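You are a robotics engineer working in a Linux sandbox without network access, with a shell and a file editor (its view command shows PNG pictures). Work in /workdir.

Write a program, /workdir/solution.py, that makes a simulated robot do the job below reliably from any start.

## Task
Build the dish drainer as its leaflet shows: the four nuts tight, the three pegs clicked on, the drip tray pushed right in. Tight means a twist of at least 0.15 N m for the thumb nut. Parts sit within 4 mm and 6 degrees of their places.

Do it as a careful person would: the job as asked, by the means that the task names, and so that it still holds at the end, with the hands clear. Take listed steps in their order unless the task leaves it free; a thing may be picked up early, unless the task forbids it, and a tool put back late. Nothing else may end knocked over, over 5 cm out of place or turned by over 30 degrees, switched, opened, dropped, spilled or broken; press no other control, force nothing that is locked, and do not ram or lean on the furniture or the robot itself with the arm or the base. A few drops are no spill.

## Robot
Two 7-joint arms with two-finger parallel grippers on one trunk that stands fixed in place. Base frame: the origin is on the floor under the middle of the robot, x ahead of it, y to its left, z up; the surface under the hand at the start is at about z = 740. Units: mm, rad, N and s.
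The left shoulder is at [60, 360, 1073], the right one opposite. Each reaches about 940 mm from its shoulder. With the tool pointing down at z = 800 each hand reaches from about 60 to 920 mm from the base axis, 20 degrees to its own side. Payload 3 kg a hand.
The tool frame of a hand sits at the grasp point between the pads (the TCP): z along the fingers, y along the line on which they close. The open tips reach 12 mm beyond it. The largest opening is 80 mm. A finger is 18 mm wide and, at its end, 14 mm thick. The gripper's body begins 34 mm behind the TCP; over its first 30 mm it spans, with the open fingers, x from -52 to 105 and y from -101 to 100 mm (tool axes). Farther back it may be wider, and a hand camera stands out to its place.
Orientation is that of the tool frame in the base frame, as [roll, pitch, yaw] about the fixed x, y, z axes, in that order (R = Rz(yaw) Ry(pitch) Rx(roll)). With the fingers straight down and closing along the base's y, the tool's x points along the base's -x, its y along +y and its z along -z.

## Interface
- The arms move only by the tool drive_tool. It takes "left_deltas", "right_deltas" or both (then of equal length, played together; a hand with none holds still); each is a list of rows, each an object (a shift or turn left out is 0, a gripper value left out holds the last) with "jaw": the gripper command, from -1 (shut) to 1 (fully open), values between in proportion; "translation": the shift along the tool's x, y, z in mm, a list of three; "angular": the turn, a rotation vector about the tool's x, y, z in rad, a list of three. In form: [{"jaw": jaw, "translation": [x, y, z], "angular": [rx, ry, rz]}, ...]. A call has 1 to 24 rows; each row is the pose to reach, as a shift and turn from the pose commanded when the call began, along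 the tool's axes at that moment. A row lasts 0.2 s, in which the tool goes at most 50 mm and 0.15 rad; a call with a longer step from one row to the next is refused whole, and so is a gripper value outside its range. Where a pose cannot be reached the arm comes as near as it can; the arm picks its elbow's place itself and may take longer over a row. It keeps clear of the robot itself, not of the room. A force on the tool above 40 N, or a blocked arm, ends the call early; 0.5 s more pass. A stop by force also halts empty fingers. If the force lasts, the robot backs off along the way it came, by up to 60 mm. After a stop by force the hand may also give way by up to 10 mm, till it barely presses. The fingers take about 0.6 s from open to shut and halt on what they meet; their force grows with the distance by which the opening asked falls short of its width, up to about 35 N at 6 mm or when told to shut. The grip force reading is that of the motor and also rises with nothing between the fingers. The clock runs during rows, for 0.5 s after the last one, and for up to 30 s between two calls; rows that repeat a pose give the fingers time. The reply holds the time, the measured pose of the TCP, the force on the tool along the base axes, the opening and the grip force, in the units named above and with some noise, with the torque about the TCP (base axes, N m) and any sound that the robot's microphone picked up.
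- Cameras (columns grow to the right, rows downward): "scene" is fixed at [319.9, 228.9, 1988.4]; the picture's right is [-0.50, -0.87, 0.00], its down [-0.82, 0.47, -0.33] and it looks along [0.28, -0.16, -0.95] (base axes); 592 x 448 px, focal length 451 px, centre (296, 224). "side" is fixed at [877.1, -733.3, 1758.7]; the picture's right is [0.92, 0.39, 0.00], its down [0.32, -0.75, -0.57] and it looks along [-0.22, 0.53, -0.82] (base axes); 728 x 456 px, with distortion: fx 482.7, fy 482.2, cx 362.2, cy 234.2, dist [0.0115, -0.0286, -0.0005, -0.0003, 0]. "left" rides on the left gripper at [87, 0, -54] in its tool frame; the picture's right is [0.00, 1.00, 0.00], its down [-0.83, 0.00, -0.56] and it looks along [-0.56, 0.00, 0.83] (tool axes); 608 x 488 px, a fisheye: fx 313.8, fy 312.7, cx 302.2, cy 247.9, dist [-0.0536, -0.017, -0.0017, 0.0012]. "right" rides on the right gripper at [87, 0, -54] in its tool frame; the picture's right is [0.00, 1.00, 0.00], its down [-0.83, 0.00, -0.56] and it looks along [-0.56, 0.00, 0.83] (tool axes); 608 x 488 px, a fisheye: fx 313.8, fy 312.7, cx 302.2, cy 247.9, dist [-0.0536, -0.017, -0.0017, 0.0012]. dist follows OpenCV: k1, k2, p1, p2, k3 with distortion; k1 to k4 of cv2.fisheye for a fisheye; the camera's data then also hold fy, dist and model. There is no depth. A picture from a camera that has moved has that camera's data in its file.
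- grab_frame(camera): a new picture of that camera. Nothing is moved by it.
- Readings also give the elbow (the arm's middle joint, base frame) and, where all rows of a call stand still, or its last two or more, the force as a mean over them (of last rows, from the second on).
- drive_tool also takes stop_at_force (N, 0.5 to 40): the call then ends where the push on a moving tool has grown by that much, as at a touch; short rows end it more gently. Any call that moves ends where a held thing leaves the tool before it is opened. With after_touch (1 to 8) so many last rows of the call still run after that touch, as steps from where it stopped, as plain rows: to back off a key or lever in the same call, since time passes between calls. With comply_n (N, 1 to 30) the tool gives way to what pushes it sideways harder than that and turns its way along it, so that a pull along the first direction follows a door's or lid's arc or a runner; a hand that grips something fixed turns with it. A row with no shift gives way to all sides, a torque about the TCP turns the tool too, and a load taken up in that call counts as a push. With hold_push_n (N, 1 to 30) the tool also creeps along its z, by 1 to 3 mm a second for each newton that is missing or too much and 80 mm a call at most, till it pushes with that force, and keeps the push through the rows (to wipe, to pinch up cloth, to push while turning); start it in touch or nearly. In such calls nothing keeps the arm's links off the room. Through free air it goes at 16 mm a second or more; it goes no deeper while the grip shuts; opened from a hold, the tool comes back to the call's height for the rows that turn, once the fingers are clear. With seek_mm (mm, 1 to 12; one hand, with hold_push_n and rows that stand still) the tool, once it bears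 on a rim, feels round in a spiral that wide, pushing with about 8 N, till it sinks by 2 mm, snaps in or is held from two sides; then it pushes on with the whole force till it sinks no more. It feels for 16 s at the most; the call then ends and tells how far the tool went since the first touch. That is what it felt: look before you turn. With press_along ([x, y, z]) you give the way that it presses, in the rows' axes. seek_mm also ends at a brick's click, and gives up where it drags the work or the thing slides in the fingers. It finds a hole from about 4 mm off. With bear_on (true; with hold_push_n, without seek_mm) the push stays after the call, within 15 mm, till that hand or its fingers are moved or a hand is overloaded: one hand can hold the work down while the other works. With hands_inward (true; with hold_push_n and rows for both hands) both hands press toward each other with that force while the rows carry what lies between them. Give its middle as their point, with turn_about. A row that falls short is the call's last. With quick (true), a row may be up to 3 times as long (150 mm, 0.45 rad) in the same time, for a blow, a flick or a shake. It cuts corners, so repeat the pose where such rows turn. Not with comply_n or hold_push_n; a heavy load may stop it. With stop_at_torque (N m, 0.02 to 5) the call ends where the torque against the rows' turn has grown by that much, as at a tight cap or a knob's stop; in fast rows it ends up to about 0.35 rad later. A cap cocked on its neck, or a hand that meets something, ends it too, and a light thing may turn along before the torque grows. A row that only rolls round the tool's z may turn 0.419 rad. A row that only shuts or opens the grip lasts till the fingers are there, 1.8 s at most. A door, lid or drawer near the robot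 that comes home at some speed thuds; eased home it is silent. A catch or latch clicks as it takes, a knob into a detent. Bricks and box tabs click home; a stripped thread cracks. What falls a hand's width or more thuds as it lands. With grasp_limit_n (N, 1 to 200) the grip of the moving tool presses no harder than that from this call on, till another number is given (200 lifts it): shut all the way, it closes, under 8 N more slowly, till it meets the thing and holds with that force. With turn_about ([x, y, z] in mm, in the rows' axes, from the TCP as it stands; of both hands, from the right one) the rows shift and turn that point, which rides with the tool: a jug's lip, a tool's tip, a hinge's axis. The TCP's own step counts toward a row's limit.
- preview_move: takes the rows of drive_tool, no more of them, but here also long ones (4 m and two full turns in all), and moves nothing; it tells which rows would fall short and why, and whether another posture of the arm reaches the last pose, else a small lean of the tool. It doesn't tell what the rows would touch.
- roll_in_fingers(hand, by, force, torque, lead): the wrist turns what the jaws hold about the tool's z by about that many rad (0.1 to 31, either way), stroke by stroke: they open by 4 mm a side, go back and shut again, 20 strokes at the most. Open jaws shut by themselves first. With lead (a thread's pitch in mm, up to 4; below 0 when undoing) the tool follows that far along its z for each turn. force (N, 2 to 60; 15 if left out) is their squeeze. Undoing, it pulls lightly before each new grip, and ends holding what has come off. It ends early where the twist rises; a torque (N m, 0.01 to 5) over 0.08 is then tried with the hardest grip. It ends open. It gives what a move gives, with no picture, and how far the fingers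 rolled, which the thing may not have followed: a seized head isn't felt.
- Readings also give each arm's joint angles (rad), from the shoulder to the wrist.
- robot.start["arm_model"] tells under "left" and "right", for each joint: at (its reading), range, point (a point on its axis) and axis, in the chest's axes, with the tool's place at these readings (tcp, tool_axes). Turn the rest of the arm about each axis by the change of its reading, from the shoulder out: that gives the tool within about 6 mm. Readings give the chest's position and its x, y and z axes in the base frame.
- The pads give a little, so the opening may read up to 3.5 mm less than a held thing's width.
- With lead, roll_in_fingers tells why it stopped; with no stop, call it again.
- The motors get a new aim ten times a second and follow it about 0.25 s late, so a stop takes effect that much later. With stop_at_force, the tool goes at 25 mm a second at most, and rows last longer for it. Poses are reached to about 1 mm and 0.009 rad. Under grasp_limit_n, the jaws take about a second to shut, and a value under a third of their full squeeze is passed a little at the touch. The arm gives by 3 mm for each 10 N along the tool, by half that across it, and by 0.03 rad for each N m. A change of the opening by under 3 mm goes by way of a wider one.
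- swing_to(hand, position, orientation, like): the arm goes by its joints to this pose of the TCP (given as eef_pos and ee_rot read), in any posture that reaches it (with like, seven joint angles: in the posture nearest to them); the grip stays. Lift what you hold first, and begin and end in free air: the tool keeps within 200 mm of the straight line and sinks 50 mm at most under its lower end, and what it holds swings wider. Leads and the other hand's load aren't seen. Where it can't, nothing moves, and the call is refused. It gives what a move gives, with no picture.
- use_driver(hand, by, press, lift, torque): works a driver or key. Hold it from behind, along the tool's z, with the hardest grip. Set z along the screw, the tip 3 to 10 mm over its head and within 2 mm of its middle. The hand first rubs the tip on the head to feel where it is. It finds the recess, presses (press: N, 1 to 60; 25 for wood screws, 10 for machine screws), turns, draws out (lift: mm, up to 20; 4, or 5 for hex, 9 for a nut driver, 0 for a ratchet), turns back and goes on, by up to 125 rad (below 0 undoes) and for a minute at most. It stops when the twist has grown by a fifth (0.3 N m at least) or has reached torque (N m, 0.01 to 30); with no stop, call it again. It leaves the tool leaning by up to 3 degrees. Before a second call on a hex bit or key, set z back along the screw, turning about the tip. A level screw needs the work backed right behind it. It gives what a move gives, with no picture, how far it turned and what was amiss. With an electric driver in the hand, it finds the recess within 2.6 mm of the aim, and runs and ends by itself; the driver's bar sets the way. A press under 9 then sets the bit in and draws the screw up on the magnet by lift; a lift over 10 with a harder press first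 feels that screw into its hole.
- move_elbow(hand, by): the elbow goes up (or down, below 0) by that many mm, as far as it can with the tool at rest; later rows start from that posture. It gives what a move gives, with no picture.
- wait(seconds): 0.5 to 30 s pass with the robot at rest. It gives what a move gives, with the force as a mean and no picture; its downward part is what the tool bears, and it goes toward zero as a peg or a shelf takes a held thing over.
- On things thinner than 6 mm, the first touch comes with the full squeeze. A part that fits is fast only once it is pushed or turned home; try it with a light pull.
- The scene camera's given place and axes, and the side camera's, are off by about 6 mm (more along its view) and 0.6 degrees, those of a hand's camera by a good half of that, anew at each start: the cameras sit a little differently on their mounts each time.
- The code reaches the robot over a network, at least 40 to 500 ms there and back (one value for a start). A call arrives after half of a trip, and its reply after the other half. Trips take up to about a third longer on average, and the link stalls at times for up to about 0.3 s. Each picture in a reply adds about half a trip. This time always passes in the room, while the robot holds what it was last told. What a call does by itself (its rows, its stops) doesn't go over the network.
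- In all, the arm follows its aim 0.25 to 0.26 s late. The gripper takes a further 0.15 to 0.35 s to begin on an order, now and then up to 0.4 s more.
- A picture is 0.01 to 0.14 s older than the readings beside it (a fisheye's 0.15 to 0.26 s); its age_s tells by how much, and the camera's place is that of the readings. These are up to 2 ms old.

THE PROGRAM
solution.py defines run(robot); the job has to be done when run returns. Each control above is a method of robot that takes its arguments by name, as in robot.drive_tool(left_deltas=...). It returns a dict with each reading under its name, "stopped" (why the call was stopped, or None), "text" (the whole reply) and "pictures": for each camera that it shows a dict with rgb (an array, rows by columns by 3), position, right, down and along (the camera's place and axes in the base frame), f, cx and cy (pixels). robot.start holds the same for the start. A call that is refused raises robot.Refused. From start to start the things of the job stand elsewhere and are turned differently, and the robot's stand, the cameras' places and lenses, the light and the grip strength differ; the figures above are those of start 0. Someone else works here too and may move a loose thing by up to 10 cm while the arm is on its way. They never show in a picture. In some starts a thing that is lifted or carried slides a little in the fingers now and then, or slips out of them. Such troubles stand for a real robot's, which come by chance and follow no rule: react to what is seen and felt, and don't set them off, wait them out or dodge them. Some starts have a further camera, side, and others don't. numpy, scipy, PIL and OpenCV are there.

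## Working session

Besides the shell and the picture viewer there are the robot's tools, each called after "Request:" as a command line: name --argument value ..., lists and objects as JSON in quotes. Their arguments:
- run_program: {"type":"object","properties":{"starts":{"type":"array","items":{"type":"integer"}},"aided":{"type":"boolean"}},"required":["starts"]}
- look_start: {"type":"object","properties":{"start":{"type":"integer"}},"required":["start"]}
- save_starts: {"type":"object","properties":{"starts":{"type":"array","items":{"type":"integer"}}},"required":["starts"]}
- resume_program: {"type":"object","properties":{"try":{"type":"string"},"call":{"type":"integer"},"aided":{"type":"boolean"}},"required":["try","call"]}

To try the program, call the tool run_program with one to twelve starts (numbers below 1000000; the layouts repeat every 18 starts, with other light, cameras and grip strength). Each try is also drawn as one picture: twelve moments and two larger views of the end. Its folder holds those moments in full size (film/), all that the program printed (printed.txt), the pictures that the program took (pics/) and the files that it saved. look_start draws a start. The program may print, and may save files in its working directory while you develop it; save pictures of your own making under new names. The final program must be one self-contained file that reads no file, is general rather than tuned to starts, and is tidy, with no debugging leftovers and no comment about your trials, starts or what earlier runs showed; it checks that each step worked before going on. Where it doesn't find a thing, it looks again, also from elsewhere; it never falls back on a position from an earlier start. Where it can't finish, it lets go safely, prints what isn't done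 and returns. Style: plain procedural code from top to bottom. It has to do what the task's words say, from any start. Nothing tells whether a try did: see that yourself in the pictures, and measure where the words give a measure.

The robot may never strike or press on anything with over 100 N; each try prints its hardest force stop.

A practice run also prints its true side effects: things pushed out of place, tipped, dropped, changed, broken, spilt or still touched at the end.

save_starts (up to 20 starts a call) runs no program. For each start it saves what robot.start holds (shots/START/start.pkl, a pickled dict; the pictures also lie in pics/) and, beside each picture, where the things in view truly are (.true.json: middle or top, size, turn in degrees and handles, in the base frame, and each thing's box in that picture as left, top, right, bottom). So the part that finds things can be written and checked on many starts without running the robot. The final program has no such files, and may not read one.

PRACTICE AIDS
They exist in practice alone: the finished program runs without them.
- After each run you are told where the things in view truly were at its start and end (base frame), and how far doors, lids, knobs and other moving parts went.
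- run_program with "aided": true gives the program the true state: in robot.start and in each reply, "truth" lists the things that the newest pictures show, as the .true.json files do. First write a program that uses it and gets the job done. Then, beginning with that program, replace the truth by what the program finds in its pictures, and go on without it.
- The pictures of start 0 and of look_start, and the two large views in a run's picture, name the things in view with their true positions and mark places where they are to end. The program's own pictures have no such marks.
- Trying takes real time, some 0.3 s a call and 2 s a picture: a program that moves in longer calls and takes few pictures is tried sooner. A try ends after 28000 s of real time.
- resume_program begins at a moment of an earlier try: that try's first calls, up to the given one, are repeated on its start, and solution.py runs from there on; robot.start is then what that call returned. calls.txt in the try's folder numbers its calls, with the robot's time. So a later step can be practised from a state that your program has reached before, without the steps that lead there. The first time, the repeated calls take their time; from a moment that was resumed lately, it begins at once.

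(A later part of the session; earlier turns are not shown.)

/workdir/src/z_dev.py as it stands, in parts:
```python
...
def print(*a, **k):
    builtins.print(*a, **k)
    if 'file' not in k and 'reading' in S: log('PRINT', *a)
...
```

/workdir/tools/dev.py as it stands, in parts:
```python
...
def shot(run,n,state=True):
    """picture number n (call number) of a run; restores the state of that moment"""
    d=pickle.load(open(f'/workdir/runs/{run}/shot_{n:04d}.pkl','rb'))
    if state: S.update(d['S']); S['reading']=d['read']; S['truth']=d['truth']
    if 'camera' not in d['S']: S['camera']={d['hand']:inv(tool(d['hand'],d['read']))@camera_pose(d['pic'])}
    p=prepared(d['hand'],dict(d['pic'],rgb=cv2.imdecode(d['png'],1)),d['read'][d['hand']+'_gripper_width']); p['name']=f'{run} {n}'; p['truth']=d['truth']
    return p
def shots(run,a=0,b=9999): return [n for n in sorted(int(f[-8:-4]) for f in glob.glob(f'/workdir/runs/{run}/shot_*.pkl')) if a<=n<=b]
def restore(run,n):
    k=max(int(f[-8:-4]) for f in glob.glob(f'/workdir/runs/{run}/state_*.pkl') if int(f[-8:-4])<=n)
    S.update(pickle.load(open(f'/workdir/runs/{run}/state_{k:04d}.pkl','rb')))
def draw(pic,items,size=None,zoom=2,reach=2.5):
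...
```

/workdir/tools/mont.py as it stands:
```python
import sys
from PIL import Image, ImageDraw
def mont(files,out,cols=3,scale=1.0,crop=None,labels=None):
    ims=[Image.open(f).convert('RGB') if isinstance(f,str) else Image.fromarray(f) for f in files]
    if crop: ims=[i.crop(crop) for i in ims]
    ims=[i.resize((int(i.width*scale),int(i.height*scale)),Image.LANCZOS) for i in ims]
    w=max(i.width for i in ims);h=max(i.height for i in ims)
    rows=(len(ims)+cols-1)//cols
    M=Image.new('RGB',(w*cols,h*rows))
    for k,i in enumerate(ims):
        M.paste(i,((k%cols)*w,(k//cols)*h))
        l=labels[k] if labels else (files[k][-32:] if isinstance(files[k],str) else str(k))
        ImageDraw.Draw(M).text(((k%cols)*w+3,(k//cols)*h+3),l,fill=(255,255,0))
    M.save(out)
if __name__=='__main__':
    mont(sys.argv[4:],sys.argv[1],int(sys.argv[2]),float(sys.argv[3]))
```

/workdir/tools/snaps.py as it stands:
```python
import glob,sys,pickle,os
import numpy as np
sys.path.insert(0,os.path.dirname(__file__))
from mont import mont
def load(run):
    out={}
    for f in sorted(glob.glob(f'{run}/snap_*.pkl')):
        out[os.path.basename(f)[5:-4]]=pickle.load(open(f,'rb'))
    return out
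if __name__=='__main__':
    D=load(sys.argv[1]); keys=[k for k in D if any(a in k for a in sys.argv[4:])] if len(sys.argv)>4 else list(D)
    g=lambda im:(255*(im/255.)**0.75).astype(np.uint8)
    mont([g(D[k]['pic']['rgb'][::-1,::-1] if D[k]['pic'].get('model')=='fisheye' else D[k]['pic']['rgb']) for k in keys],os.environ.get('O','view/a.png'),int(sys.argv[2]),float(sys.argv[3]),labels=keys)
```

```bash
cd /workdir; cat src/c_see.py; cat src/z_dev.py; cat mk.sh tools/res.sh tools/sub.py; cat tools/dev.py
```

```text
# ---------------------------------------------------------------- cameras

def eye(pic):
    """Where the camera is, and its axes as rows, with the correction found for its mount."""
    fix = S['mount'][pic['hand']]
    return pic['position'] + fix[:3] @ pic['axes'], cv2.Rodrigues(-fix[3:])[0] @ pic['axes']


def lens(pic, q):
    """The pixels of points given in the camera's axes."""
    r = np.hypot(q[..., 0], q[..., 1]) + 1e-9
    theta = np.minimum(np.arctan2(r, q[..., 2]), 1.45)
    scale = theta * np.polyval([*pic['dist'][::-1], 1], theta * theta) / r
    return np.stack([q[..., 0] * scale * pic['f'] + pic['cx'], q[..., 1] * scale * pic['fy'] + pic['cy']], -1)


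def project(pic, points):
    centre, axes = eye(pic)
    return lens(pic, (points - centre) @ axes.T)


def sample(image, pixels):
    flat = np.asarray(pixels, np.float32).reshape(-1, 2)
    grid = np.vstack([flat, np.zeros((1000 - len(flat) % 1000, 2), np.float32)]).reshape(-1, 1000, 2)
    values = cv2.remap(image, grid, None, cv2.INTER_LINEAR)
    return values.reshape(-1, *image.shape[2:])[:len(flat)].reshape(pixels.shape[:-1] + image.shape[2:])


def outline(pic, pieces, T, gap=3.0):
    """Points along the silhouette of each piece (in the part's axes), their pixels and outward
    normals, the piece that each belongs to, and the mask of all pieces."""
    own = np.vstack(pieces)
    rays = apply(T, own) - eye(pic)[0]
    rays /= np.linalg.norm(rays, axis=1)[:, None]
    starts = np.cumsum([0] + [len(piece) for piece in pieces])
    ahead = np.add.reduceat(rays, starts[:-1])
    ahead /= np.linalg.norm(ahead, axis=1)[:, None]
    across = np.cross(ahead, [0.6, 0.8, 0.001])
    across /= np.linalg.norm(across, axis=1)[:, None]
    owner = np.repeat(np.arange(len(pieces)), np.diff(starts))
    depth = np.maximum((rays * ahead[owner]).sum(1), 0.02)
    flat = np.stack([(rays * axis[owner]).sum(1) / depth for axis in (across, np.cross(ahead, across))], 1)
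    flat = (flat * 1000).astype(np.float32)
    hulls = [cv2.convexHull(flat[a:b], returnPoints=False)[:, 0] + a for a, b in zip(starts, starts[1:])]
    first = np.concatenate(hulls)
    second = np.concatenate([np.append(hull[1:], hull[0]) for hull in hulls])
    length = np.linalg.norm(rays[first] - rays[second], axis=1) * pic['f']
    count = np.maximum(1, np.round(length / gap)).astype(int)
    edge = np.repeat(np.arange(len(first)), count)
    nth = np.arange(len(edge)) - np.repeat(np.cumsum(count) - count, count)
    step = ((own[second] - own[first]) / count[:, None])[edge]
    points = own[first[edge]] + (nth[:, None] + 0.5) * step
    pixels, corners = project(pic, apply(T, points)), project(pic, apply(T, points - step / 2))
    along = (pixels - corners) / (np.linalg.norm(pixels - corners, axis=1)[:, None] + 1e-12)
    piece = owner[first[edge]]
    mask = np.zeros(pic['rgb'].shape[:2], np.uint8)
    for polygon in np.split(np.round(corners * 16).astype(np.int32), np.flatnonzero(np.diff(piece)) + 1):
        cv2.fillPoly(mask, [polygon], 255, cv2.LINE_8, 4)
    return {'point': points, 'pixel': pixels, 'normal': np.stack([along[:, 1], -along[:, 0]], 1),
            'piece': piece, 'step': step, 'weight': (length / count / gap)[edge]}, mask


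def finger_pieces(width):
    pieces = []
    for s in (-1, 1):
        y = width / 2
        pieces += [block(-9, 9, s * y, s * (y + 15), -7, 12.5),
                   np.vstack([block(-9, 9, s * (y + 8), s * (y + 15), -7, -6), block(-11, 11, s * (y + 12), s * (y + 27), -36, -21)])]
    return pieces


def camera_pose(pic):
    u, _, vt = np.linalg.svd(np.array([pic['right'], pic['down'], pic['along']], float))
    return framed(pic['position'], u @ vt)


def picture(hand):
    return prepared(hand, S['robot'].grab_frame(camera=hand)['pictures'][hand], opening(hand))


def prepared(hand, pic, width):
    """A hand camera's picture with the tool's pose, its colour cues, and the part of it that shows the room."""
    pic = dict(pic, hand=hand, axes=camera_pose(pic)[:3, :3].T, tool=camera_pose(pic) @ inv(S['camera'][hand]))
    smooth = cv2.GaussianBlur(pic['rgb'].astype(np.float32), (0, 0), 0.6)
    red, green, blue = cv2.split(smooth)
    light = smooth.max(2)
    level = max(np.percentile(light[60:-110, 100:-100], 80), 30)
    pic['dark'] = 1 - light / level
    pic['teal'] = ((green + blue) / 2 - red) / level
    pic['blue'] = np.log((blue + 5) / (red + 5))
    pic['tan'] = -pic['blue']
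    pic['slate'] = np.dstack([pic['blue'], 0.2 * light / level])
    pic['any'] = smooth / level
    free = np.zeros(light.shape, np.uint8)
    cv2.circle(free, (round(pic['cx']), round(pic['cy'])), round(0.98 * pic['f']), 255, -1)
    free[outline(pic, finger_pieces(width) + [block(-20, 20, -102, 102, -45, -33)], pic['tool'], 8)[1] > 0] = 0
    free[round(pic['cy'] + 0.66 * pic['f']):] = 0
    margin = 2 if S['calibrated'] else 16
    pic['free'] = cv2.erode(free, np.ones((2 * margin + 1,) * 2, np.uint8), borderValue=0)
    return pic


def unhidden(pics, subject):
    """The pictures without the places where another thing stands in front of this one."""
    result = []
    for pic in pics:
        camera, hidden = eye(pic)[0], np.zeros_like(pic['free'])
        for thing in S['things']:
            if thing is S['load'] and thing is not subject:
                thing = dict(thing, pose=pic['tool'] @ inv(thing['grip']))
            nearer = np.linalg.norm(middle(thing) - camera) < np.linalg.norm(middle(subject) - camera)
            if thing is not subject and nearer and not thing.get('lost') and shows(pic, points_of([thing])).any():
                hidden |= outline(pic, SHAPES[thing['kind']], thing['pose'], 8)[1]
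        result.append(dict(pic, free=pic['free'] & ~cv2.dilate(hidden, np.ones((5, 5), np.uint8))))
    return result


def shows(pic, points):
    return sample(pic['free'], project(pic, points)) > 250


# ---------------------------------------------------------------- fitting a part's outline to pictures

COLOUR = {'frame': ('dark', 0.05), 'basket': ('dark', 0.05), 'nut': ('dark', 0.05), 'cup': ('teal', 0.03),
          'peg': ('teal', 0.03), 'tray': ('slate', 0.018), 'post': ('any', 0.035),
          'narrow board': ('tan', 0.04), 'wide board': ('tan', 0.04)}
ON_TABLE, LEVEL, ANY_WAY = (0, 1, 5), (0, 1, 2, 5), (0, 1, 2, 3, 4, 5)


def edges(image, pixels, normals, reach):
    """How far along each normal the nearest strong fall of the image lies, and how steep it is."""
    offsets = np.arange(-reach - 1, reach + 1.01, 0.5)
    line = pixels[:, None] + offsets[None, :, None] * normals[:, None]
    side = (normals[:, ::-1] * [-1, 1])[:, None]
    profile = sum(sample(image, line + s * side) for s in (-1, 0, 1)) / 3
    fall = profile[:, :-2] - profile[:, 2:]
    if fall.ndim == 3:
        fall = np.linalg.norm(fall, axis=2)
    inner = fall[:, 1:-1]
    score = inner * (inner >= fall[:, :-2]) * (inner > fall[:, 2:]) * np.exp(-0.8 * (offsets[2:-2] / reach) ** 2)
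    best, row = score.argmax(1), np.arange(len(pixels))
    a, b, c = fall[row, best], fall[row, best + 1], fall[row, best + 2]
    vertex = np.clip(0.25 * (a - c) / np.minimum(a - 2 * b + c, -1e-6), -0.25, 0.25)
    return offsets[best + 2] + vertex, b * (score.max(1) > 0)


def matches(pic, kind, T, reach, pieces=None):
    """The visible outline points of a part, with the edge that each finds in the picture."""
    line, mask = outline(pic, SHAPES[kind], T)
    clear = sample(pic['free'], line['pixel']) > 250
    for gap in (2.0, 3.5):
        clear &= sample(mask, line['pixel'] + gap * line['normal']) < 30
    if kind == 'post':  # its ends tell more than its long sides, but its foot may be in a holder or a socket
        line['weight'] *= 1 + 2.5 * (line['step'][:, 2] == 0)
        sleeve = S['table'] + (LEG_TOP - 3 if T[2, 3] > S['table'] + 20 else 45)
        clear &= (apply(T, line['point'])[:, 2] > sleeve) | (lean(T) > 30)
    if pieces is not None:
        clear &= np.isin(line['piece'], pieces)
    line = {key: value[clear] for key, value in line.items()}
    colour, least = COLOUR[kind]
    offset, steep = edges(pic[colour], line['pixel'], line['normal'], reach) if clear.any() else (np.zeros(0),) * 2
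    return dict(line, offset=offset, found=steep > least)


def agreement(pics, kind, T, slack=1.3, least=12):
    """The share of a part's visible outline (counted as no less than so many points) that the
    pictures show in that very place, to within so many pixels."""
    lines = [matches(pic, kind, T, slack + 1.2) for pic in pics]
    good = sum(line['weight'] @ (line['found'] & (np.abs(line['offset']) < slack)) for line in lines)
    return good / max(sum(line['weight'].sum() for line in lines), least)


def fit(pics, kind, T, free=ANY_WAY, reaches=(4, 2.5, 2), pieces=None, mounts=(), stiffness=0.0, about=None):
    """Moves a part along and about the free axes (of the base, or of the pose named) until its outline
    lies on the pictures' edges.  The camera mounts of the hands named are corrected with it."""
    T = T.copy()
    size = 7 + 6 * len(mounts)
    active = list(free) + list(range(6, size))
    moved = np.zeros(size)
    for reach in reaches:
        pivot = shift(*apply(T, MIDDLE[kind])) if about is None else about
        rows, errors, weights = [], [], []
        for pic in pics:
            line = matches(pic, kind, T, reach, pieces)
            line = {key: value[line['found']] for key, value in line.items()}
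            centre, axes = eye(pic)
            world = apply(T, line['point'])
            q = (world - centre) @ axes.T
            slope = np.stack([((lens(pic, q + 0.01 * e) - line['pixel']) * line['normal']).sum(1) * 100 for e in np.eye(3)], 1)
            row = np.zeros((len(q), size))
            row[:, :3], row[:, 6] = slope @ axes @ pivot[:3, :3], 1
            row[:, 3:6] = np.cross(apply(inv(pivot), world), row[:, :3])
            if pic['hand'] in mounts:
                k = 7 + 6 * mounts.index(pic['hand'])
                row[:, k:k + 3], row[:, k + 3:k + 6] = -slope, -np.cross(q, slope)
            rows.append(row[:, active])
            errors.append(line['offset'])
            weights.append(line['weight'])
        J, error, weight = np.vstack(rows), np.concatenate(errors), np.concatenate(weights)
        if len(error) < 10:
            break
        damping = np.array([0.01] * 3 + [10] * 3 + [5] + ([0.1] * 3 + [2e4] * 3) * len(mounts))[active]
        spring = np.append(stiffness * np.repeat([1, 2500], 3), np.zeros(size - 6))[active]
        x = np.zeros(len(active))
        for scale in reach * np.array([1, 0.6, 0.4, 0.3, 0.25, 0.25]):
            w = weight / (1 + ((error - J @ x) / scale) ** 2)
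            x = np.linalg.solve(J.T @ (w[:, None] * J) + np.diag(damping + spring), J.T @ (w * error) - spring * moved[active])
        step = np.zeros(size)
        step[active] = x
        moved += step
        T = pivot @ shift(*step[:3]) @ turn(*np.degrees(step[3:6])) @ inv(pivot) @ T
        for k, hand in enumerate(mounts):
            S['mount'][hand] = S['mount'][hand] + step[7 + 6 * k:13 + 6 * k]
    return T


import pickle, time, sys, traceback
np.set_printoptions(suppress=True, linewidth=200, precision=2)
L, R = 'left', 'right'
ORIGIN = {'drainer frame': (-28.5, 0, -36), 'drainer drip tray': (0, 16, -12), 'upper basket': (0, 8.5, -26.3), 'drainer cutlery cup': (0, 0, -50),
          'square post': (0, 0, -83.5), 'thumb nut': (0, 0, -9.4), 'glass peg': (0, 0, -31)}
KIND = {'drainer frame': 'frame', 'drainer drip tray': 'tray', 'upper basket': 'basket', 'drainer cutlery cup': 'cup', 'square post': 'post', 'thumb nut': 'nut', 'glass peg': 'peg'}
def truth(name, T=None):
    out = []
    for t in T or S['robot'].start['truth']:
        if name in t['name'] and t['name'] in ORIGIN:
            P = shift(*t['centre']) @ turn(z=t['yaw']) @ shift(*ORIGIN[t['name']]); P[2, 3] = t['foot_top_z'][0]; out.append(P)
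    return out
def pp(T): return '%s y%.1f t%s' % (spot(T).round(1), heading(T), np.degrees(np.arcsin(np.clip(T[:2, 2], -1, 1))).round(1))
def now(): return '%6.1f #%d' % (S['reading']['time_s'], S.get('calls', 0))
import builtins
def log(*a):
    if 'fake' in sys.argv[0] or '/tmp/' in sys.argv[0]: return builtins.print(now(), '  ' * S.get('depth', 0), *a)
    with open('dev.log', 'a') as f: builtins.print(now(), '  ' * S.get('depth', 0), *a, file=f)
def print(*a, **k):
    builtins.print(*a, **k)
    if 'file' not in k and 'reading' in S: log('PRINT', *a)
def true_near(thing):
    c = middle(thing); T = [t for t in S.get('truth', []) if KIND.get(t['name']) == thing['kind']]
    if not T: return ''
    t = min(T, key=lambda t: np.linalg.norm(t['centre'] - c)); o = -np.array(ORIGIN[t['name']])
    return 'ERR %s y%.0f tilt %s' % ((apply(thing['pose'], o) - t['centre']).round(1), wrap(heading(thing['pose']) - t['yaw'], 360 / SYMMETRY[thing['kind']]), t['tilt'])
def wrapped(name, before=None, after=None, nest=False):
    f = globals()[name]
    def g(*a, **k):
        if before: before(*a, **k)
        S['depth'] = S.get('depth', 0) + nest
        try: r = f(*a, **k)
        finally: S['depth'] = S.get('depth', 0) - nest
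        if after: after(r, *a, **k)
        return r
    globals()[name] = g
def _called(r, name, **k):
    t = S['reading']['text']; h = S['hand']
    rd = S['reading']; rows = k.get(h + '_deltas', [])
    with open('calls.log', 'a') as f:
        print(now(), sys._getframe(2).f_code.co_name, '<'.join(fr.name for fr in traceback.extract_stack()[-4:-12:-1] if fr.name not in ('g', 'follow', 'drive', 'persist', 'build', 'run')), name, h[0], len(rows), rows and np.round(rows[-1].get('translation', 0), 1), {a: b for a, b in k.items() if 'deltas' not in a},
              'STOP ' + r[:90] if r else '', spot(tool(h)), 'F', force(h), 'M', rd[h + '_moment'], 'w', opening(h), 'q', np.round(rd[h + '_joint angles'], 2), 'e', np.round(rd[h + '_elbow']), file=f)
    extra = [l for l in t.split('\n') if l and not l.startswith(('stops so far', 'stopped', 'left_', 'right_', 'chest', 'time', 'truth', 'the right tool went', 'the left tool went', 'left joints', 'right joints'))]
    if (r and not any(w in r for w in ('force on the tool changed', 'torque grew'))) or extra: log('!', name, (r or '')[:230], extra, spot(tool(h)), force(h))
def _count(*a, **k): S['calls'] = S.get('calls', 0) + 1
wrapped('call', _count, _called)
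def picture(hand):
    _count(); r = S['robot'].grab_frame(camera=hand); S['truth'] = r.get('truth', [])
    pic = prepared(hand, r['pictures'][hand], opening(hand))
    with open('shot_%04d.pkl' % S['calls'], 'wb') as f:
        pickle.dump({'pic': {k: v for k, v in r['pictures'][hand].items() if k != 'rgb'}, 'png': cv2.imencode('.png', pic['rgb'])[1], 'hand': hand, 'truth': S['truth'],
                     'read': {k: v for k, v in S['reading'].items() if k not in ('pictures', 'truth')},
                     'S': {k: S.get(k) for k in ('camera', 'mount', 'things', 'load', 'frame', 'table', 'calibrated', 'neutral', 'hand')}}, f)
    return pic
def checkpoint(step, *a):
    log('==', step.__name__, *a); S['step'] = step.__name__, a, len(mounted('peg'))
    with open('state_%04d.pkl' % S.get('calls', 0), 'wb') as f:
        pickle.dump({k: v for k, v in S.items() if k not in ('robot', 'reading', 'clouds', 'truth')}, f)
wrapped('persist', checkpoint)
wrapped('calibrate', None, lambda r, pics: log('calibrated', pp(S['frame']['pose']), {h: (m * [1, 1, 1, 1e3, 1e3, 1e3]).round(1) for h, m in S['mount'].items()}))
wrapped('search', None, lambda r, kind, *a: log('found', kind, [pp(t['pose']) for t in r]))
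wrapped('choose_site', None, lambda r: log('site', pp(r[0]), [t['kind'] for t in r[1]]))
wrapped('locate', None, lambda r, t: log('located', t['kind'], pp(t['pose']), '%.2f' % agreement(r, t['kind'], t['pose']), true_near(t)))
wrapped('find_again', lambda t: log('FIND AGAIN', t['kind']))
wrapped('locate_drainer', lambda: log('LOCATE DRAINER'))
wrapped('set_aside', lambda t: log('set aside', t['kind']), nest=True)
wrapped('recover', lambda: log('RECOVER'), nest=True)
def _closed(r, t, way):
    G = way['style']['grip']; log('closed', way['hand'], t['kind'], 'cost %.1f' % way['cost'], 'pitch %.0f' % (180 - lean(G)), 'w', opening(way['hand']), 'path', way['path'])
wrapped('close_on', None, _closed)
def _regard0(*a, **k): S['g0'] = S['load']['grip']
wrapped('regard', _regard0, lambda r, *a, **k: log('regard', spot(inv(S['load']['grip']) @ S['g0']).round(1), 'r%s' % np.degrees(rotvec(inv(S['load']['grip']) @ S['g0'])).round(1), '%.2f' % agreement(r, S['load']['kind'], S['load']['pose']), true_near(S['load'])))
def _follow0(pics): S['f0'] = S['frame']['pose']
wrapped('follow_drainer', _follow0, lambda r, pics: log('drainer', pp(inv(S['f0']) @ S['frame']['pose']) if r else 'NOT SEEN', len(pics)))
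wrapped('lower', None, lambda r, goal, *a: log('lowered', pp(inv(goal) @ S['load']['pose']), force(S['hand']), bool(S['reading']['stopped'])))
wrapped('click_on', None, lambda r, goal: log('clicked', r, pp(inv(goal) @ S['load']['pose']), force(S['hand'])))
wrapped('push_tray', None, lambda r: log('pushed', r, S['hand'], pp(inv(S['frame']['pose']) @ mounted('tray')[0]['pose'])))
wrapped('seen_on_seat', None, lambda r, t: log('on seat', t['kind'], 'NOT SEEN' if r is None else pp(r), true_near(t)))
def _rolled(r, hand, angle, down=0, regrip=False, **k):
    j = S['reading'][hand + '_joint angles'][6]
    if not regrip: S['turned'] = S.get('turned', 0) + abs(j - S['j0'])
    if r: log('roll stopped', '%.1f' % S['turned'], spot(tool(hand)), force(hand), S['reading'][hand + '_moment'])
wrapped('roll', lambda hand, *a, **k: S.update(j0=S['reading'][hand + '_joint angles'][6]), _rolled)
wrapped('make_tight', None, lambda r, hand: log('tight', r, 'turned %.1f' % S.pop('turned', 0), 'twist %.2f' % twist(hand), spot(tool(hand)), force(hand)))
#!/bin/bash
cat src/[a-y]_*.py src/z_dev.py ${1:-/tmp/m.py} > solution.py; python3 -c "import solution"
#!/bin/bash
# tools/res.sh RUN CALL [extra.py]: build a solution.py that goes on from that saved step
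f=$(printf "/workdir/runs/%s/state_%04d.pkl" $1 $2); ls $f || exit 1
cat > /tmp/mr.py <<F
_build, _persist = build, persist
def persist(step, *a):
    if 'wait_for' in S:
        if (step.__name__, a, len(mounted('peg'))) != S['wait_for'] and not (step.__name__, a) in (('mount', ('post',)), ('fit_nut', ()), ('mount', ('peg',))): return []
        del S['wait_for']
    return _persist(step, *a)
def build():
    S.update(pickle.load(open('$f', 'rb'))); S['wait_for'] = S['step']
    _build()
F
cat $3 /dev/null >> /tmp/mr.py
cd /workdir; ./mk.sh /tmp/mr.py
def sub(p,*pairs):
    s=open(p).read()
    for a,b in pairs:
        assert s.count(a)==1,(p,s.count(a),a)
        s=s.replace(a,b)
    open(p,'w').write(s)
import sys,pickle,types,time,glob,os
sys.path.insert(0,'/workdir'); sys.path.insert(0,'/workdir/tools')
from solution import *
import solution
from builtins import print
from snaps import load
from mont import mont
START0=pickle.load(open('/workdir/shots/0/start.pkl','rb'))
S.update(tried=[],mount={L:np.zeros(6),R:np.zeros(6)},calibrated=True,clouds={},table=740.0,things=[],load=None,hand=R,robot=types.SimpleNamespace(start=START0),reading=START0)
def pics_of(run,*names):
    D=load(run); out=[]
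    for k,d in D.items():
        if not names or any(n in k for n in names):
            if 'mount' in d: S['mount']=dict(d['mount'])
            h=d['pic']['hand']; S['camera']={h:inv(tool(h,d['read']))@camera_pose(d['pic'])}; p=prepared(h,d['pic'],d['read'][h+'_gripper_width']); p['name']=k; out.append(p)
    return out
REL={}
def shot(run,n,state=True):
    """picture number n (call number) of a run; restores the state of that moment"""
    d=pickle.load(open(f'/workdir/runs/{run}/shot_{n:04d}.pkl','rb'))
    if state: S.update(d['S']); S['reading']=d['read']; S['truth']=d['truth']
    if 'camera' not in d['S']: S['camera']={d['hand']:inv(tool(d['hand'],d['read']))@camera_pose(d['pic'])}
    p=prepared(d['hand'],dict(d['pic'],rgb=cv2.imdecode(d['png'],1)),d['read'][d['hand']+'_gripper_width']); p['name']=f'{run} {n}'; p['truth']=d['truth']
    return p
def shots(run,a=0,b=9999): return [n for n in sorted(int(f[-8:-4]) for f in glob.glob(f'/workdir/runs/{run}/shot_*.pkl')) if a<=n<=b]
def restore(run,n):
    k=max(int(f[-8:-4]) for f in glob.glob(f'/workdir/runs/{run}/state_*.pkl') if int(f[-8:-4])<=n)
    S.update(pickle.load(open(f'/workdir/runs/{run}/state_{k:04d}.pkl','rb')))
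def draw(pic,items,size=None,zoom=2,reach=2.5):
    im=cv2.resize((255*(pic['rgb']/255.)**0.75).astype(np.uint8),None,fx=zoom,fy=zoom,interpolation=cv2.INTER_CUBIC); allp=[]
    for kind,T in items:
        if kind=='holder': continue
        m=matches(pic,kind,T,reach)
        for px,o,f in zip(m['pixel'],m['offset'],m['found']):
            c=(0,255,0) if f and abs(o)<1.3 else (255,0,0)
            x,y=np.round((px+.5)*zoom-.5).astype(int); im[max(y,0):y+1+(zoom>2),max(x,0):x+1+(zoom>2)]=c
        allp.append(m['pixel'])
    if size:
        P=np.vstack(allp+[np.zeros((0,2))]); c=(P.min(0)+P.max(0))/2*zoom if len(P) else np.array([300,240])*zoom
        x=int(np.clip(c[0]-size/2,0,im.shape[1]-size)); y=int(np.clip(c[1]-size/2,0,im.shape[0]-size)); im=im[y:y+size,x:x+size]
    return np.ascontiguousarray(im[::-1,::-1])
STARTS=(0,1,2,4,5,7,9,10,11,13,15,16)
def true_of(run):
    T=pickle.load(open(run+'/truth.pkl','rb'))
    return [{'kind':KIND[n],'pose':P} for n in KIND for P in truth(n,T)]
def calibrated(s,*names):
    S['calibrated']=True
    run=f'runs/020_start{s}'; pics=pics_of(run,*names); S['mount']=dict(pickle.load(open('tools/mounts.pkl','rb'))[s][0])
    return pics,true_of(run)
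```

```bash
cd /workdir; ls runs/028_start24 | head -30; ls runs/028_start24 | wc -l; cat runs/028_start24/printed.txt | tail -20; sed -n 270,300p runs/028_start24/calls.log | cut -c1-260
```

```text
calls.log
calls.txt
dev.log
film
film.png
pics
printed.txt
shot_0003.pkl
shot_0006.pkl
shot_0009.pkl
shot_0011.pkl
shot_0015.pkl
shot_0017.pkl
shot_0020.pkl
shot_0022.pkl
shot_0024.pkl
shot_0027.pkl
shot_0030.pkl
shot_0037.pkl
shot_0040.pkl
shot_0043.pkl
shot_0049.pkl
shot_0052.pkl
shot_0059.pkl
shot_0062.pkl
shot_0064.pkl
shot_0067.pkl
shot_0069.pkl
shot_0075.pkl
shot_0085.pkl
212
Setback: the post slipped out of the fingers.
Setback: a post is nowhere to be seen.
Setback: a post is nowhere to be seen.
Setback: a post is nowhere to be seen.
Setback: a post is nowhere to be seen.
Setback: a post is nowhere to be seen.
Not done: basket, post, post, peg, peg, peg, nut, nut, nut, nut
 953.1 #365 drive travel<views<search<find_again<locate drive_tool l 9 [-30.1 249.9 -44.7] {}  [ 659.4   78.2 1017.3] F [0.  0.4 0.2] M [0.0, -0.03, 0.02] w 79.9 q [ 0.2   0.36  0.24  1.75  0.03  0.96 -0.82] e [ 240.  304. 1338.]
 955.6 #366 drive travel<views<search<find_again<locate drive_tool l 9 [238.7  69.1  -7. ] {}  [640.8 322.6 992.3] F [-0.4  0.4 -0.1] M [0.01, 0.0, 0.02] w 79.9 q [-0.01  0.18  0.08  2.05 -0.02  0.91 -0.97] e [ 198.  357. 1368.]
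 958.8 #368 drive travel<views<search<find_again<locate drive_tool l 10 [-97.9  19.1   8.3] {}  [706.8 248.5 984.7] F [-0.3 -0.7 -0.7] M [0.0, -0.01, -0.03] w 79.9 q [ 0.24  0.4  -0.05  1.76 -0.11  0.97  0.32] e [ 254.  319. 1331.]
 961.4 #369 drive travel<views<search<find_again<locate drive_tool l 10 [ 83.1 -48.9  -2. ] {}  [627.8 193.7 978.8] F [0.5 0.1 0.3] M [0.05, 0.01, -0.02] w 79.9 q [ 0.49  0.22 -0.17  2.05 -0.22  0.85  1.52] e [ 197.  301. 1362.]
 985.3 #371 drive travel<views<search<find_again<locate drive_tool l 13 [154.3 -26.9 -47.8] {}  [571.4  42.2 993.9] F [ 0.7  0.3 -0.4] M [-0.06, -0.01, 0.04] w 79.9 q [ 0.47  0.28  0.12  1.89 -0.15  1.05  0.17] e [ 205.  278. 1351.]
 988.5 #372 drive travel<views<search<find_again<locate drive_tool l 13 [ 81.9 -52.1  -0.7] {}  [474.3  33.1 995.1] F [ 0.4 -1.1  0. ] M [0.02, -0.01, -0.03] w 79.9 q [ 0.33  0.11  0.34  2.12 -0.02  1.06 -1.54] e [ 157.  297. 1376.]
 991.5 #373 drive travel<views<search<find_again<locate drive_tool l 12 [  30.9 -134.5   44.2] {}  [383.  142.5 968. ] F [0.3 0.1 0. ] M [-0.01, 0.03, -0.02] w 79.9 q [ 0.32 -0.22  0.25  2.56  0.12  1.   -3.  ] e [  62.  339. 1400.]
 996.0 #375 drive travel<views<search<find_again<locate drive_tool l 15 [ -60.4 -197.3   -9.9] {}  [396.3 348.2 990. ] F [-0.4 -0.4  0.6] M [-0.02, -0.02, 0.0] w 79.9 q [-0.06 -0.38 -0.07  2.67  0.35  1.15 -2.4 ] e [  19.  362. 1399.]
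1018.5 #377 drive travel<views<search<find_again<locate drive_tool l 9 [-90.3  13.7  45.7] {}  [356.3 254.2 988.1] F [-0.1 -0.7 -0.6] M [-0.01, 0.0, 0.0] w 79.9 q [-0.11 -0.59  0.39  2.8   0.41  1.07 -1.2 ] e [ -47.  316. 1381.]
1019.5 #378 raise_elbow travel<views<search<find_again<locate move_elbow l 0 [] {'hand': 'left', 'by': 14.680775629188702}  [356.3 254.3 988.3] F [ 0.5  0.  -0.2] M [0.04, 0.01, -0.02] w 79.9 q [-0.11 -0.59  0.39  2.8   0.41  1.07 -1.2 ] e [ -47.  316. 1381.]
1021.9 #379 drive travel<views<search<find_again<locate drive_tool l 9 [-115.6   28.8    3.2] {}  [428.7 157.3 985.3] F [-0.3 -0.8 -0.5] M [0.01, -0.01, -0.01] w 79.9 q [-0.34 -0.38  0.85  2.58  0.38  0.85 -0.13] e [  17.  280. 1388.]
1023.1 #380 raise_elbow travel<views<search<find_again<locate move_elbow l 0 [] {'hand': 'left', 'by': 22.017106068021803}  [428.6 157.5 985.2] F [-0.1  0.8  0.8] M [0.0, 0.0, 0.01] w 79.9 q [-0.14 -0.32  0.65  2.59  0.26  0.83 -0.05] e [  30.  303. 1392.]
1028.8 #382 drive travel<views<search<find_again<locate drive_tool l 15 [ -78.9 -156.9  -33.7] {}  [ 448.9  -16.1 1018.9] F [-0.4 -0.9  0.5] M [-0.01, 0.03, 0.02] w 79.9 q [ 0.07  0.08  0.67  2.12  0.1   1.01 -1.39] e [ 147.  302. 1382.]
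1032.2 #383 drive travel<views<search<find_again<locate drive_tool l 14 [170.8  49.5  26.2] {}  [569.8 107.4 968.5] F [0.2 0.3 0.1] M [-0.01, 0.04, -0.01] w 79.9 q [-0.16  0.36  0.67  1.92 -0.21  1.16 -2.88] e [ 239.  336. 1349.]
1033.2 #384 raise_elbow travel<views<search<find_again<locate move_elbow l 0 [] {'hand': 'left', 'by': 13.383529821359161}  [569.7 107.4 968.6] F [ 0.  -0.6  0.3] M [0.01, 0.0, 0.0] w 79.9 q [-0.16  0.36  0.67  1.92 -0.21  1.15 -2.88] e [ 238.  336. 1347.]
1036.9 #386 drive travel<park<travel<look_round<find_again<locate drive_tool l 12 [ -41.7 -188.7  -35.6] {}  [ 603.6  295.6 1011.1] F [0.  0.2 0.5] M [-0.01, 0.03, -0.01] w 79.9 q [-0.21  0.16  0.38  2.01 -0.2   1.15 -1.76] e [ 191.  355. 1373.]
1039.9 #387 drive travel<park<travel<look_round<find_again<locate drive_tool l 12 [  52.3 -157.5  -18. ] {}  [ 488.6  407.2 1064. ] F [ 0.4 -0.3  0.5] M [-0.02, 0.03, -0.02] w 79.9 q [-0.34 -0.33  0.24  2.43  0.02  1.07 -0.54] e [  40.  331. 1398.]
1042.7 #388 drive travel<park<travel<look_round<find_again<locate drive_tool l 11 [  74.4   -2.1 -262.3] {}  [ 430.5  419.6 1328.9] F [ 0.2 -0.4  0.5] M [0.03, 0.01, 0.0] w 79.9 q [-0.43 -0.5   0.18  1.89  0.08  1.75 -0.26] e [  -8.  314. 1386.]
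1045.9 #389 drive travel<look_round<find_again<locate<take<fetch drive_tool r 12 [-38.8  21.4 322.4] {}  [ 469.2 -398.9 1005.9] F [1.2 0.4 0.2] M [-0.02, 0.01, -0.01] w 80.0 q [ 0.23 -0.19 -0.31  2.41 -0.08  1.18 -0.03] e [  85. -380. 1399.]
1049.4 #391 drive travel<look_round<find_again<locate<take<fetch drive_tool r 12 [-238.2   45.7  -70.4] {}  [ 718.4 -353.5 1012. ] F [ 0.7 -0.3  1.1] M [-0.02, -0.01, 0.01] w 80.0 q [ 0.23  0.45 -0.22  1.6  -0.06  1.2  -1.  ] e [ 267. -330. 1324.]
1052.6 #393 drive travel<look_round<find_again<locate<take<fetch drive_tool r 11 [-48.4  99.3  -7.1] {}  [ 655.7 -260.8 1010.5] F [-0.4  0.1  0.3] M [-0.01, 0.01, 0.03] w 80.0 q [ 0.4   0.26 -0.28  1.88  0.18  1.07  0.3 ] e [ 216. -319. 1357.]
1055.3 #394 drive travel<look_round<find_again<locate<take<fetch drive_tool r 10 [70.8 44.2  9.2] {}  [ 598.8 -199.8 1010.2] F [ 0.6 -0.6  0.5] M [0.01, 0.03, 0.0] w 80.0 q [ 0.52  0.12 -0.29  2.09  0.3   0.96  1.36] e [ 174. -324. 1374.]
1059.2 #396 drive travel<look_round<find_again<locate<take<fetch drive_tool r 15 [146.9 -99.2  14. ] {}  [ 466.   -84.  1027.6] F [-0.1 -1.1  0.1] M [0.03, 0.0, 0.02] w 80.0 q [ 0.68 -0.12 -0.08  2.33 -0.    0.93  0.43] e [  98. -338. 1398.]
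1062.1 #398 drive travel<park<travel<look_round<find_again<locate drive_tool r 9 [  75.7 -302.3  -44.7] {}  [ 441.3 -395.8 1070.2] F [0.3 0.1 0. ] M [-0.02, 0.03, 0.0] w 80.0 q [ 0.39 -0.56 -0.44  2.57 -0.26  1.1   0.1 ] e [ -27. -432. 1379.]
1063.2 #399 raise_elbow travel<park<travel<look_round<find_again<locate move_elbow r 0 [] {'hand': 'right', 'by': 19.966893870792774}  [ 441.7 -396.  1070.7] F [-0.2 -0.1  0.8] M [0.01, -0.01, -0.03] w 80.0 q [ 0.22 -0.53 -0.29  2.57 -0.16  1.08  0.03] e [ -24
1065.6 #400 drive travel<park<travel<look_round<find_again<locate drive_tool r 9 [  11.6  -24.  -259.3] {}  [ 431.4 -418.  1330.3] F [0.6 0.3 0.1] M [-0.02, -0.02, -0.02] w 80.0 q [ 0.19 -0.51 -0.23  1.89 -0.12  1.75 -0.04] e [ -19. -394. 1388.]
1068.8 #401 drive travel<look_round<find_again<locate<take<fetch drive_tool l 12 [-39.7 -20.  324.3] {}  [ 469.9  399.3 1003.4] F [ 0.7 -0.4 -0.1] M [-0.01, 0.01, 0.02] w 79.9 q [-0.4  -0.18  0.31  2.41  0.03  1.17 -0.12] e [  86.  347. 1398.]
1072.3 #403 drive travel<look_round<find_again<locate<take<fetch drive_tool l 12 [-237.5  -44.   -72.8] {}  [ 717.3  355.  1013.4] F [-0.3 -0.8 -0.2] M [-0.01, 0.04, 0.01] w 79.9 q [-0.28  0.47  0.39  1.59 -0.33  1.24 -0.84] e [ 269.  386. 1322.]
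1075.5 #405 drive travel<look_round<find_again<locate<take<fetch drive_tool l 11 [ -57.  -108.4   -8.5] {}  [ 654.3  250.9 1012. ] F [0.  0.4 0.7] M [-0.01, -0.01, 0.0] w 79.9 q [-0.12  0.28  0.31  1.86 -0.04  1.09  0.47] e [ 225.  355. 1357.]
1078.2 #406 drive travel<look_round<find_again<locate<take<fetch drive_tool l 10 [ 65.9 -33.8   8.4] {}  [ 597.2  200.4 1010.9] F [ 0.3 -0.4 -0.2] M [0.03, 0.03, 0.01] w 79.9 q [-0.04  0.11  0.28  2.1   0.23  0.95  1.41] e [ 176.  343. 1377.]
1082.5 #408 drive travel<look_round<find_again<locate<take<fetch drive_tool l 16 [145.2  98.1  16.8] {}  [ 466.7   86.8 1024.9] F [0.  0.5 0.6] M [-0.05, -0.01, -0.01] w 79.9 q [ 0.17 -0.12  0.42  2.33  0.06  0.93  0.37] e [  90.  320. 1397.]
```

```bash
cd /workdir; for d in runs/02[3-8]_*; do echo "$d: $(cat $d/printed.txt | tr '\n' '|' | cut -c1-330)"; done
```

```text
runs/023_start1:    0.0 #0  == survey|  73.9 #35  calibrated [550.7   4.2 739.2] y-12.9 t[0. 0.] {'right': array([-0.9,  2. , -1.7,  0.4,  2.7,  3.9]), 'left': array([-0.6, -2.1, -4.4, -7.4,  0.5, -3.4])}|  73.9 #35  found basket ['[706.9 413.6 746.9] y-88.9 t[ 0.1 -0.1]']|  73.9 #35  found tray ['[450.5 367.1 748.8] y-174.8 t[-0.3  0.8]']|  73.
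runs/023_start12:    0.0 #0  == survey|  80.1 #35  calibrated [476.3 -68.7 739.8] y-22.1 t[0. 0.] {'right': array([ 1.6,  0.7,  3.3, -0.9,  6.7,  1.2]), 'left': array([ 0.9, -1. , -5.6, -9.5, -3.2,  1.6])}|  80.1 #35  found basket ['[632.6 339.7 748. ] y-92.0 t[0.1 0. ]']|  80.1 #35  found tray ['[399.7 348.1 749.9] y88.0 t[-0.2  0.1]']|  80.1 #3
runs/023_start3:    0.0 #0  == survey|  75.3 #35  calibrated [552.9 -47.2 739.3] y26.4 t[0. 0.] {'right': array([ 1.3,  0.3, -1.1, -3.6, -2.7,  0.4]), 'left': array([ 0.3, -1. ,  6.6,  0.9,  0.8, -5. ])}|  75.3 #35  found basket ['[703.1 398.2 747.8] y-85.1 t[ 0.1 -0. ]']|  75.3 #35  found tray ['[470.1 378.9 749.5] y-85.1 t[-0.2  0.2]']|  75.3 
runs/023_start8:    0.0 #0  == survey|  76.5 #33  calibrated [662.4  53.2 740.4] y-5.4 t[0. 0.] {'right': array([ 5.5, -1.3, -7.8, -5.6, -0.5, -0.8]), 'left': array([-3.2,  0.2, -0.8, -4.7,  1.9,  2.2])}|  76.5 #33  found basket ['[767.3 364.9 749.2] y-89.9 t[ 0.1 -0.1]']|  76.5 #33  found tray ['[494.8 439.3 750.8] y-97.0 t[0.2 0.5]']|  76.5 #3
runs/026_start1: Setback: the tray is no longer where it was seen.|Setback: the left hand did not get to its place.|
runs/026_start12: Setback: the tray is no longer where it was seen.|Setback: the left hand did not get to its place.|Setback: the left hand did not get to its place.|Setback: the left hand did not get to its place.|Setback: the left hand did not get to its place.|Setback: the left hand did not get to its place.|Not done: peg, peg, peg, nut, nut, 
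runs/026_start3: Setback: the tray does not lie before the frame.|Setback: the tray does not lie before the frame.|Setback: the tray does not lie before the frame.|Setback: the left hand did not get to its place.|Setback: the left hand did not get to its place.|Setback: the left hand did not get to its place.|Setback: the left hand did not get t
runs/026_start6: Setback: the fingers met something on their way to the nut.|Setback: the left hand did not get to its place.|Setback: the left hand did not get to its place.|Setback: the left hand did not get to its place.|Setback: the left hand did not get to its place.|Not done: peg, peg, peg, nut, nut, nut, nut|
runs/027_start18: 
runs/027_start20: 
runs/027_start22: 
runs/027_start23: Setback: the post is no longer where it was seen.|Setback: the nut is no longer where it was seen.|Setback: the left hand did not get to its place.|Setback: the left hand did not get to its place.|Setback: the left hand did not get to its place.|Setback: the left hand did not get to its place.|Setback: the left hand did not get 
runs/027_start25: 
runs/027_start27: Setback: the nut has not stayed on its stud.|Setback: the nut is not seen well enough.|Setback: a nut is nowhere to be seen.|Setback: a nut is nowhere to be seen.|Setback: a nut is nowhere to be seen.|Setback: the left hand did not get to its place.|Setback: a nut is nowhere to be seen.|Not done: peg, peg, peg, nut|
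runs/027_start34: Setback: the frame slipped out of the fingers.|Setback: the frame slipped out of the fingers.|Setback: the frame slipped out of the fingers.|Setback: the frame slipped out of the fingers.|Setback: the frame slipped out of the fingers.|Setback: the frame slipped out of the fingers.|Not done: basket, tray, cup, post, post, post, p
runs/027_start46: Setback: the left hand did not get to its place.|Setback: the left hand did not get to its place.|Setback: the left hand did not get to its place.|Setback: the left hand did not get to its place.|Setback: the left hand did not get to its place.|Setback: the left hand did not get to its place.|Not done: basket, tray, cup, post, p
runs/028_start21: 
runs/028_start23: 
runs/028_start24: Setback: the post slipped out of the fingers.|Setback: a post is nowhere to be seen.|Setback: a post is nowhere to be seen.|Setback: a post is nowhere to be seen.|Setback: a post is nowhere to be seen.|Setback: a post is nowhere to be seen.|Not done: basket, post, post, peg, peg, peg, nut, nut, nut, nut|
runs/028_start26: Setback: the nut is no longer where it was seen.|
runs/028_start27: 
runs/028_start29: Setback: the left hand did not get to its place.|
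runs/028_start31: 
runs/028_start32: Setback: the cup is no longer where it was seen.|
runs/028_start33: 
runs/028_start34: 
runs/028_start35: Setback: a post is nowhere to be seen.|Setback: the tray does not lie before the frame.|
runs/028_start46: Setback: the peg cannot be moved to a free place.|Setback: the peg cannot be moved to a free place.|Setback: the peg cannot be moved to a free place.|Setback: the peg cannot be moved to a free place.|Setback: the peg cannot be moved to a free place.|Setback: the peg cannot be moved to a free place.|Not done: basket, tray, cup, p
```

```bash
cd /workdir; grep -n "" runs/028_start24/dev.log | sed -n 1,200p | grep -n -A12 -B14 "slipped" | cut -c1-300 | head -60; grep "#27[5-9] \|#28[0-3] " runs/028_start24/calls.log | cut -c1-330
```

```text
48-48: 573.0 #238  on seat post [ 0.2 -0.1  0.4] y178.7 t[0. 0.] ERR [-0.1  0.5  0. ] y-1 tilt 0
49-49: 573.0 #238  == mount post
50-50: 583.0 #243  located post [ 689.1 -334.6  748.1] y-3.2 t[-0.  0.] 0.90 ERR [0.1 0.5 0.6] y-3 tilt 0
51-51: 591.5 #247  closed right post cost 0.1 pitch 0 w 11.6 path 2
52-52: 595.2 #249  regard [ 0.   0.7 -0.2] r[0.1 0.6 0. ] 0.95 ERR [-1.1  0.2  0.7] y0 tilt 0
53-53: 600.7 #252  regard [-0.2  0.1 -0. ] r[ 0.1 -0.6 -0.1] 0.92 ERR [0.3 0.5 0.7] y0 tilt 1
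54-54: 600.7 #252  drainer [-0.5 -0.1  0. ] y-0.1 t[0. 0.] 1
55-55: 612.5 #258  lowered [-0.3  0.2  0.3] y0.1 t[ 0.2 -0.1] [ 0.  -0.2  0.8] True
56-56: 623.4 #265  drainer [ 0.4  0.2 -0. ] y0.0 t[0. 0.] 2
57-57: 623.4 #265  on seat post [ 0.5 -0.5  0.7] y-178.7 t[0. 0.] ERR [-0.5  0.8  1.4] y1 tilt 0
58-58: 623.4 #265  == mount post
59-59: 632.0 #269  located post [ 768.8 -244.1  748.2] y-4.5 t[ 0.2 -0.1] 0.89 ERR [0.1 0.7 0.7] y-5 tilt 0
60-60: 645.9 #277  closed right post cost 1.2 pitch 0 w 11.8 path 1
61-61: 649.6 #279  regard [ 0.   0.1 -0. ] r[-0.   0.1  0.2] 0.86 ERR [ 0.6  1.1 -0.1] y0 tilt 0
62:62: 655.1 #281  PRINT Setback: the post slipped out of the fingers.
63-63: 655.1 #281  RECOVER
64-64: 657.0 #282  FIND AGAIN post
65-65: 905.4 #351  PRINT Setback: a post is nowhere to be seen.
66-66: 905.4 #351  RECOVER
67-67: 907.6 #352  FIND AGAIN post
68-68:1203.8 #433  PRINT Setback: a post is nowhere to be seen.
69-69:1203.8 #433  RECOVER
70-70:1206.0 #434  FIND AGAIN post
71-71:1456.7 #498  PRINT Setback: a post is nowhere to be seen.
72-72:1456.7 #498  RECOVER
73-73:1458.9 #499  FIND AGAIN post
74-74:1757.9 #571  PRINT Setback: a post is nowhere to be seen.
 643.1 #275 drive move<settle<close_on<take<fetch<mount drive_tool r 3 [-0.2 -0.7 -0.3] {}  [ 768.3 -244.7  887.7] F [0.04 0.41 0.13] M [-0.01, 0.01, -0.03] w 35.7 q [-0.1   0.76  0.34  1.47 -0.28  0.97 -1.18] e [ 334. -363. 1247.]
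 644.3 #276 drive move<settle<close_on<take<fetch<mount drive_tool r 3 [-0.2 -0.7 -0.3] {}  [ 769.2 -244.6  888.7] F [-0.26 -0.24 -0.17] M [0.01, 0.01, 0.01] w 35.7 q [-0.1   0.76  0.34  1.46 -0.28  0.97 -1.18] e [ 337. -362. 1247.]
 645.9 #277 drive grip<close_on<take<fetch<mount drive_tool r 3 [0. 0. 0.] {'grasp_limit_n': 200}  [ 769.2 -244.6  888.6] F [-0.03 -0.06 -0.05] M [0.0, 0.03, -0.02] w 11.8 q [-0.1   0.76  0.34  1.46 -0.28  0.97 -1.18] e [ 337. -362. 1247.]
 649.6 #278 drive move<take<fetch<mount drive_tool r 10 [  0.    0.2 -67. ] {'stop_at_force': 20}  [ 769.2 -244.2  955.9] F [-0.2 -0.4 -0.8] M [0.02, 0.01, 0.0] w 11.8 q [-0.12  0.67  0.36  1.43 -0.25  1.09 -1.2 ] e [ 320. -363. 1272.]
 652.9 #280 drive travel<hover<mount<<module> drive_tool r 10 [-249.8  136.   -74.5] {}  [ 653.6   16.  1030.7] F [ 0.6 -0.1  0.2] M [0.06, 0.07, 0.02] w 11.8 q [ 0.33  0.55  0.31  1.42 -0.18  1.21  0.09] e [ 272. -261. 1302.]
 657.0 #282 drive move<recover drive_tool r 6 [  0.   0. -25.] {'stop_at_force': 10}  [ 510.2  166.5 1025.8] F [ 0.  -0.5  0.8] M [0.02, 0.01, -0.02] w 0.1 q [ 0.65  0.5   0.27  1.5  -0.14  1.16  1.1 ] e [ 221. -211. 1311.]
 662.5 #283 drive travel<park<travel<views<find_again<locate drive_tool r 13 [ -87.3 -441.   -48.8] {}  [ 525.6 -283.1 1075.9] F [-0.4  0.1 -0.4] M [-0.06, 0.02, -0.03] w 0.1 q [ 0.2  -0.23 -0.02  2.31 -0.07  1.06  0.28] e [  72. -360. 1400.]
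```

```bash
cd /workdir; sed -n 279,284p runs/028_start24/calls.txt | cut -c1-700; cat > /tmp/a.py <<'F'
import sys; sys.path.insert(0,'/workdir/tools')
from dev import *
run='028_start24'
restore(run,281)
ns=shots(run,281,351); print(ns)
ims=[]
for n in ns[:6]:
    p=shot(run,n); ims.append(draw(p,[],zoom=1))
print([ (t['name'],t['centre'],t['tilt'],t['foot_top_z']) for t in p['truth'] if 'post' in t['name']])
cv2.imwrite('view/a.png',np.vstack([np.hstack(ims[:3]),np.hstack(ims[3:6])])[...,::-1])
F
python3 /tmp/a.py
```

```text
279 649.7 s grab_frame
280 652.9 s drive_tool
281 655.1 s drive_tool
282 657.0 s drive_tool
283 662.5 s drive_tool
284 665.5 s drive_tool
[286, 288, 290, 292, 295, 298, 301, 304, 306, 308, 310, 315, 317, 320, 322, 328, 330, 333, 335, 337, 339, 341, 343, 345, 347, 349, 351]
[('square post', [633.0, -139.0, 854.0], 0, [770.0, 937.0]), ('square post', [465.0, -113.0, 853.0], 0, [770.0, 937.0]), ('square post', [597.0, 85.0, 861.0], 0, [778.0, 945.0]), ('square post', [769.0, -335.0, 831.0], 0, [748.0, 915.0])]
```

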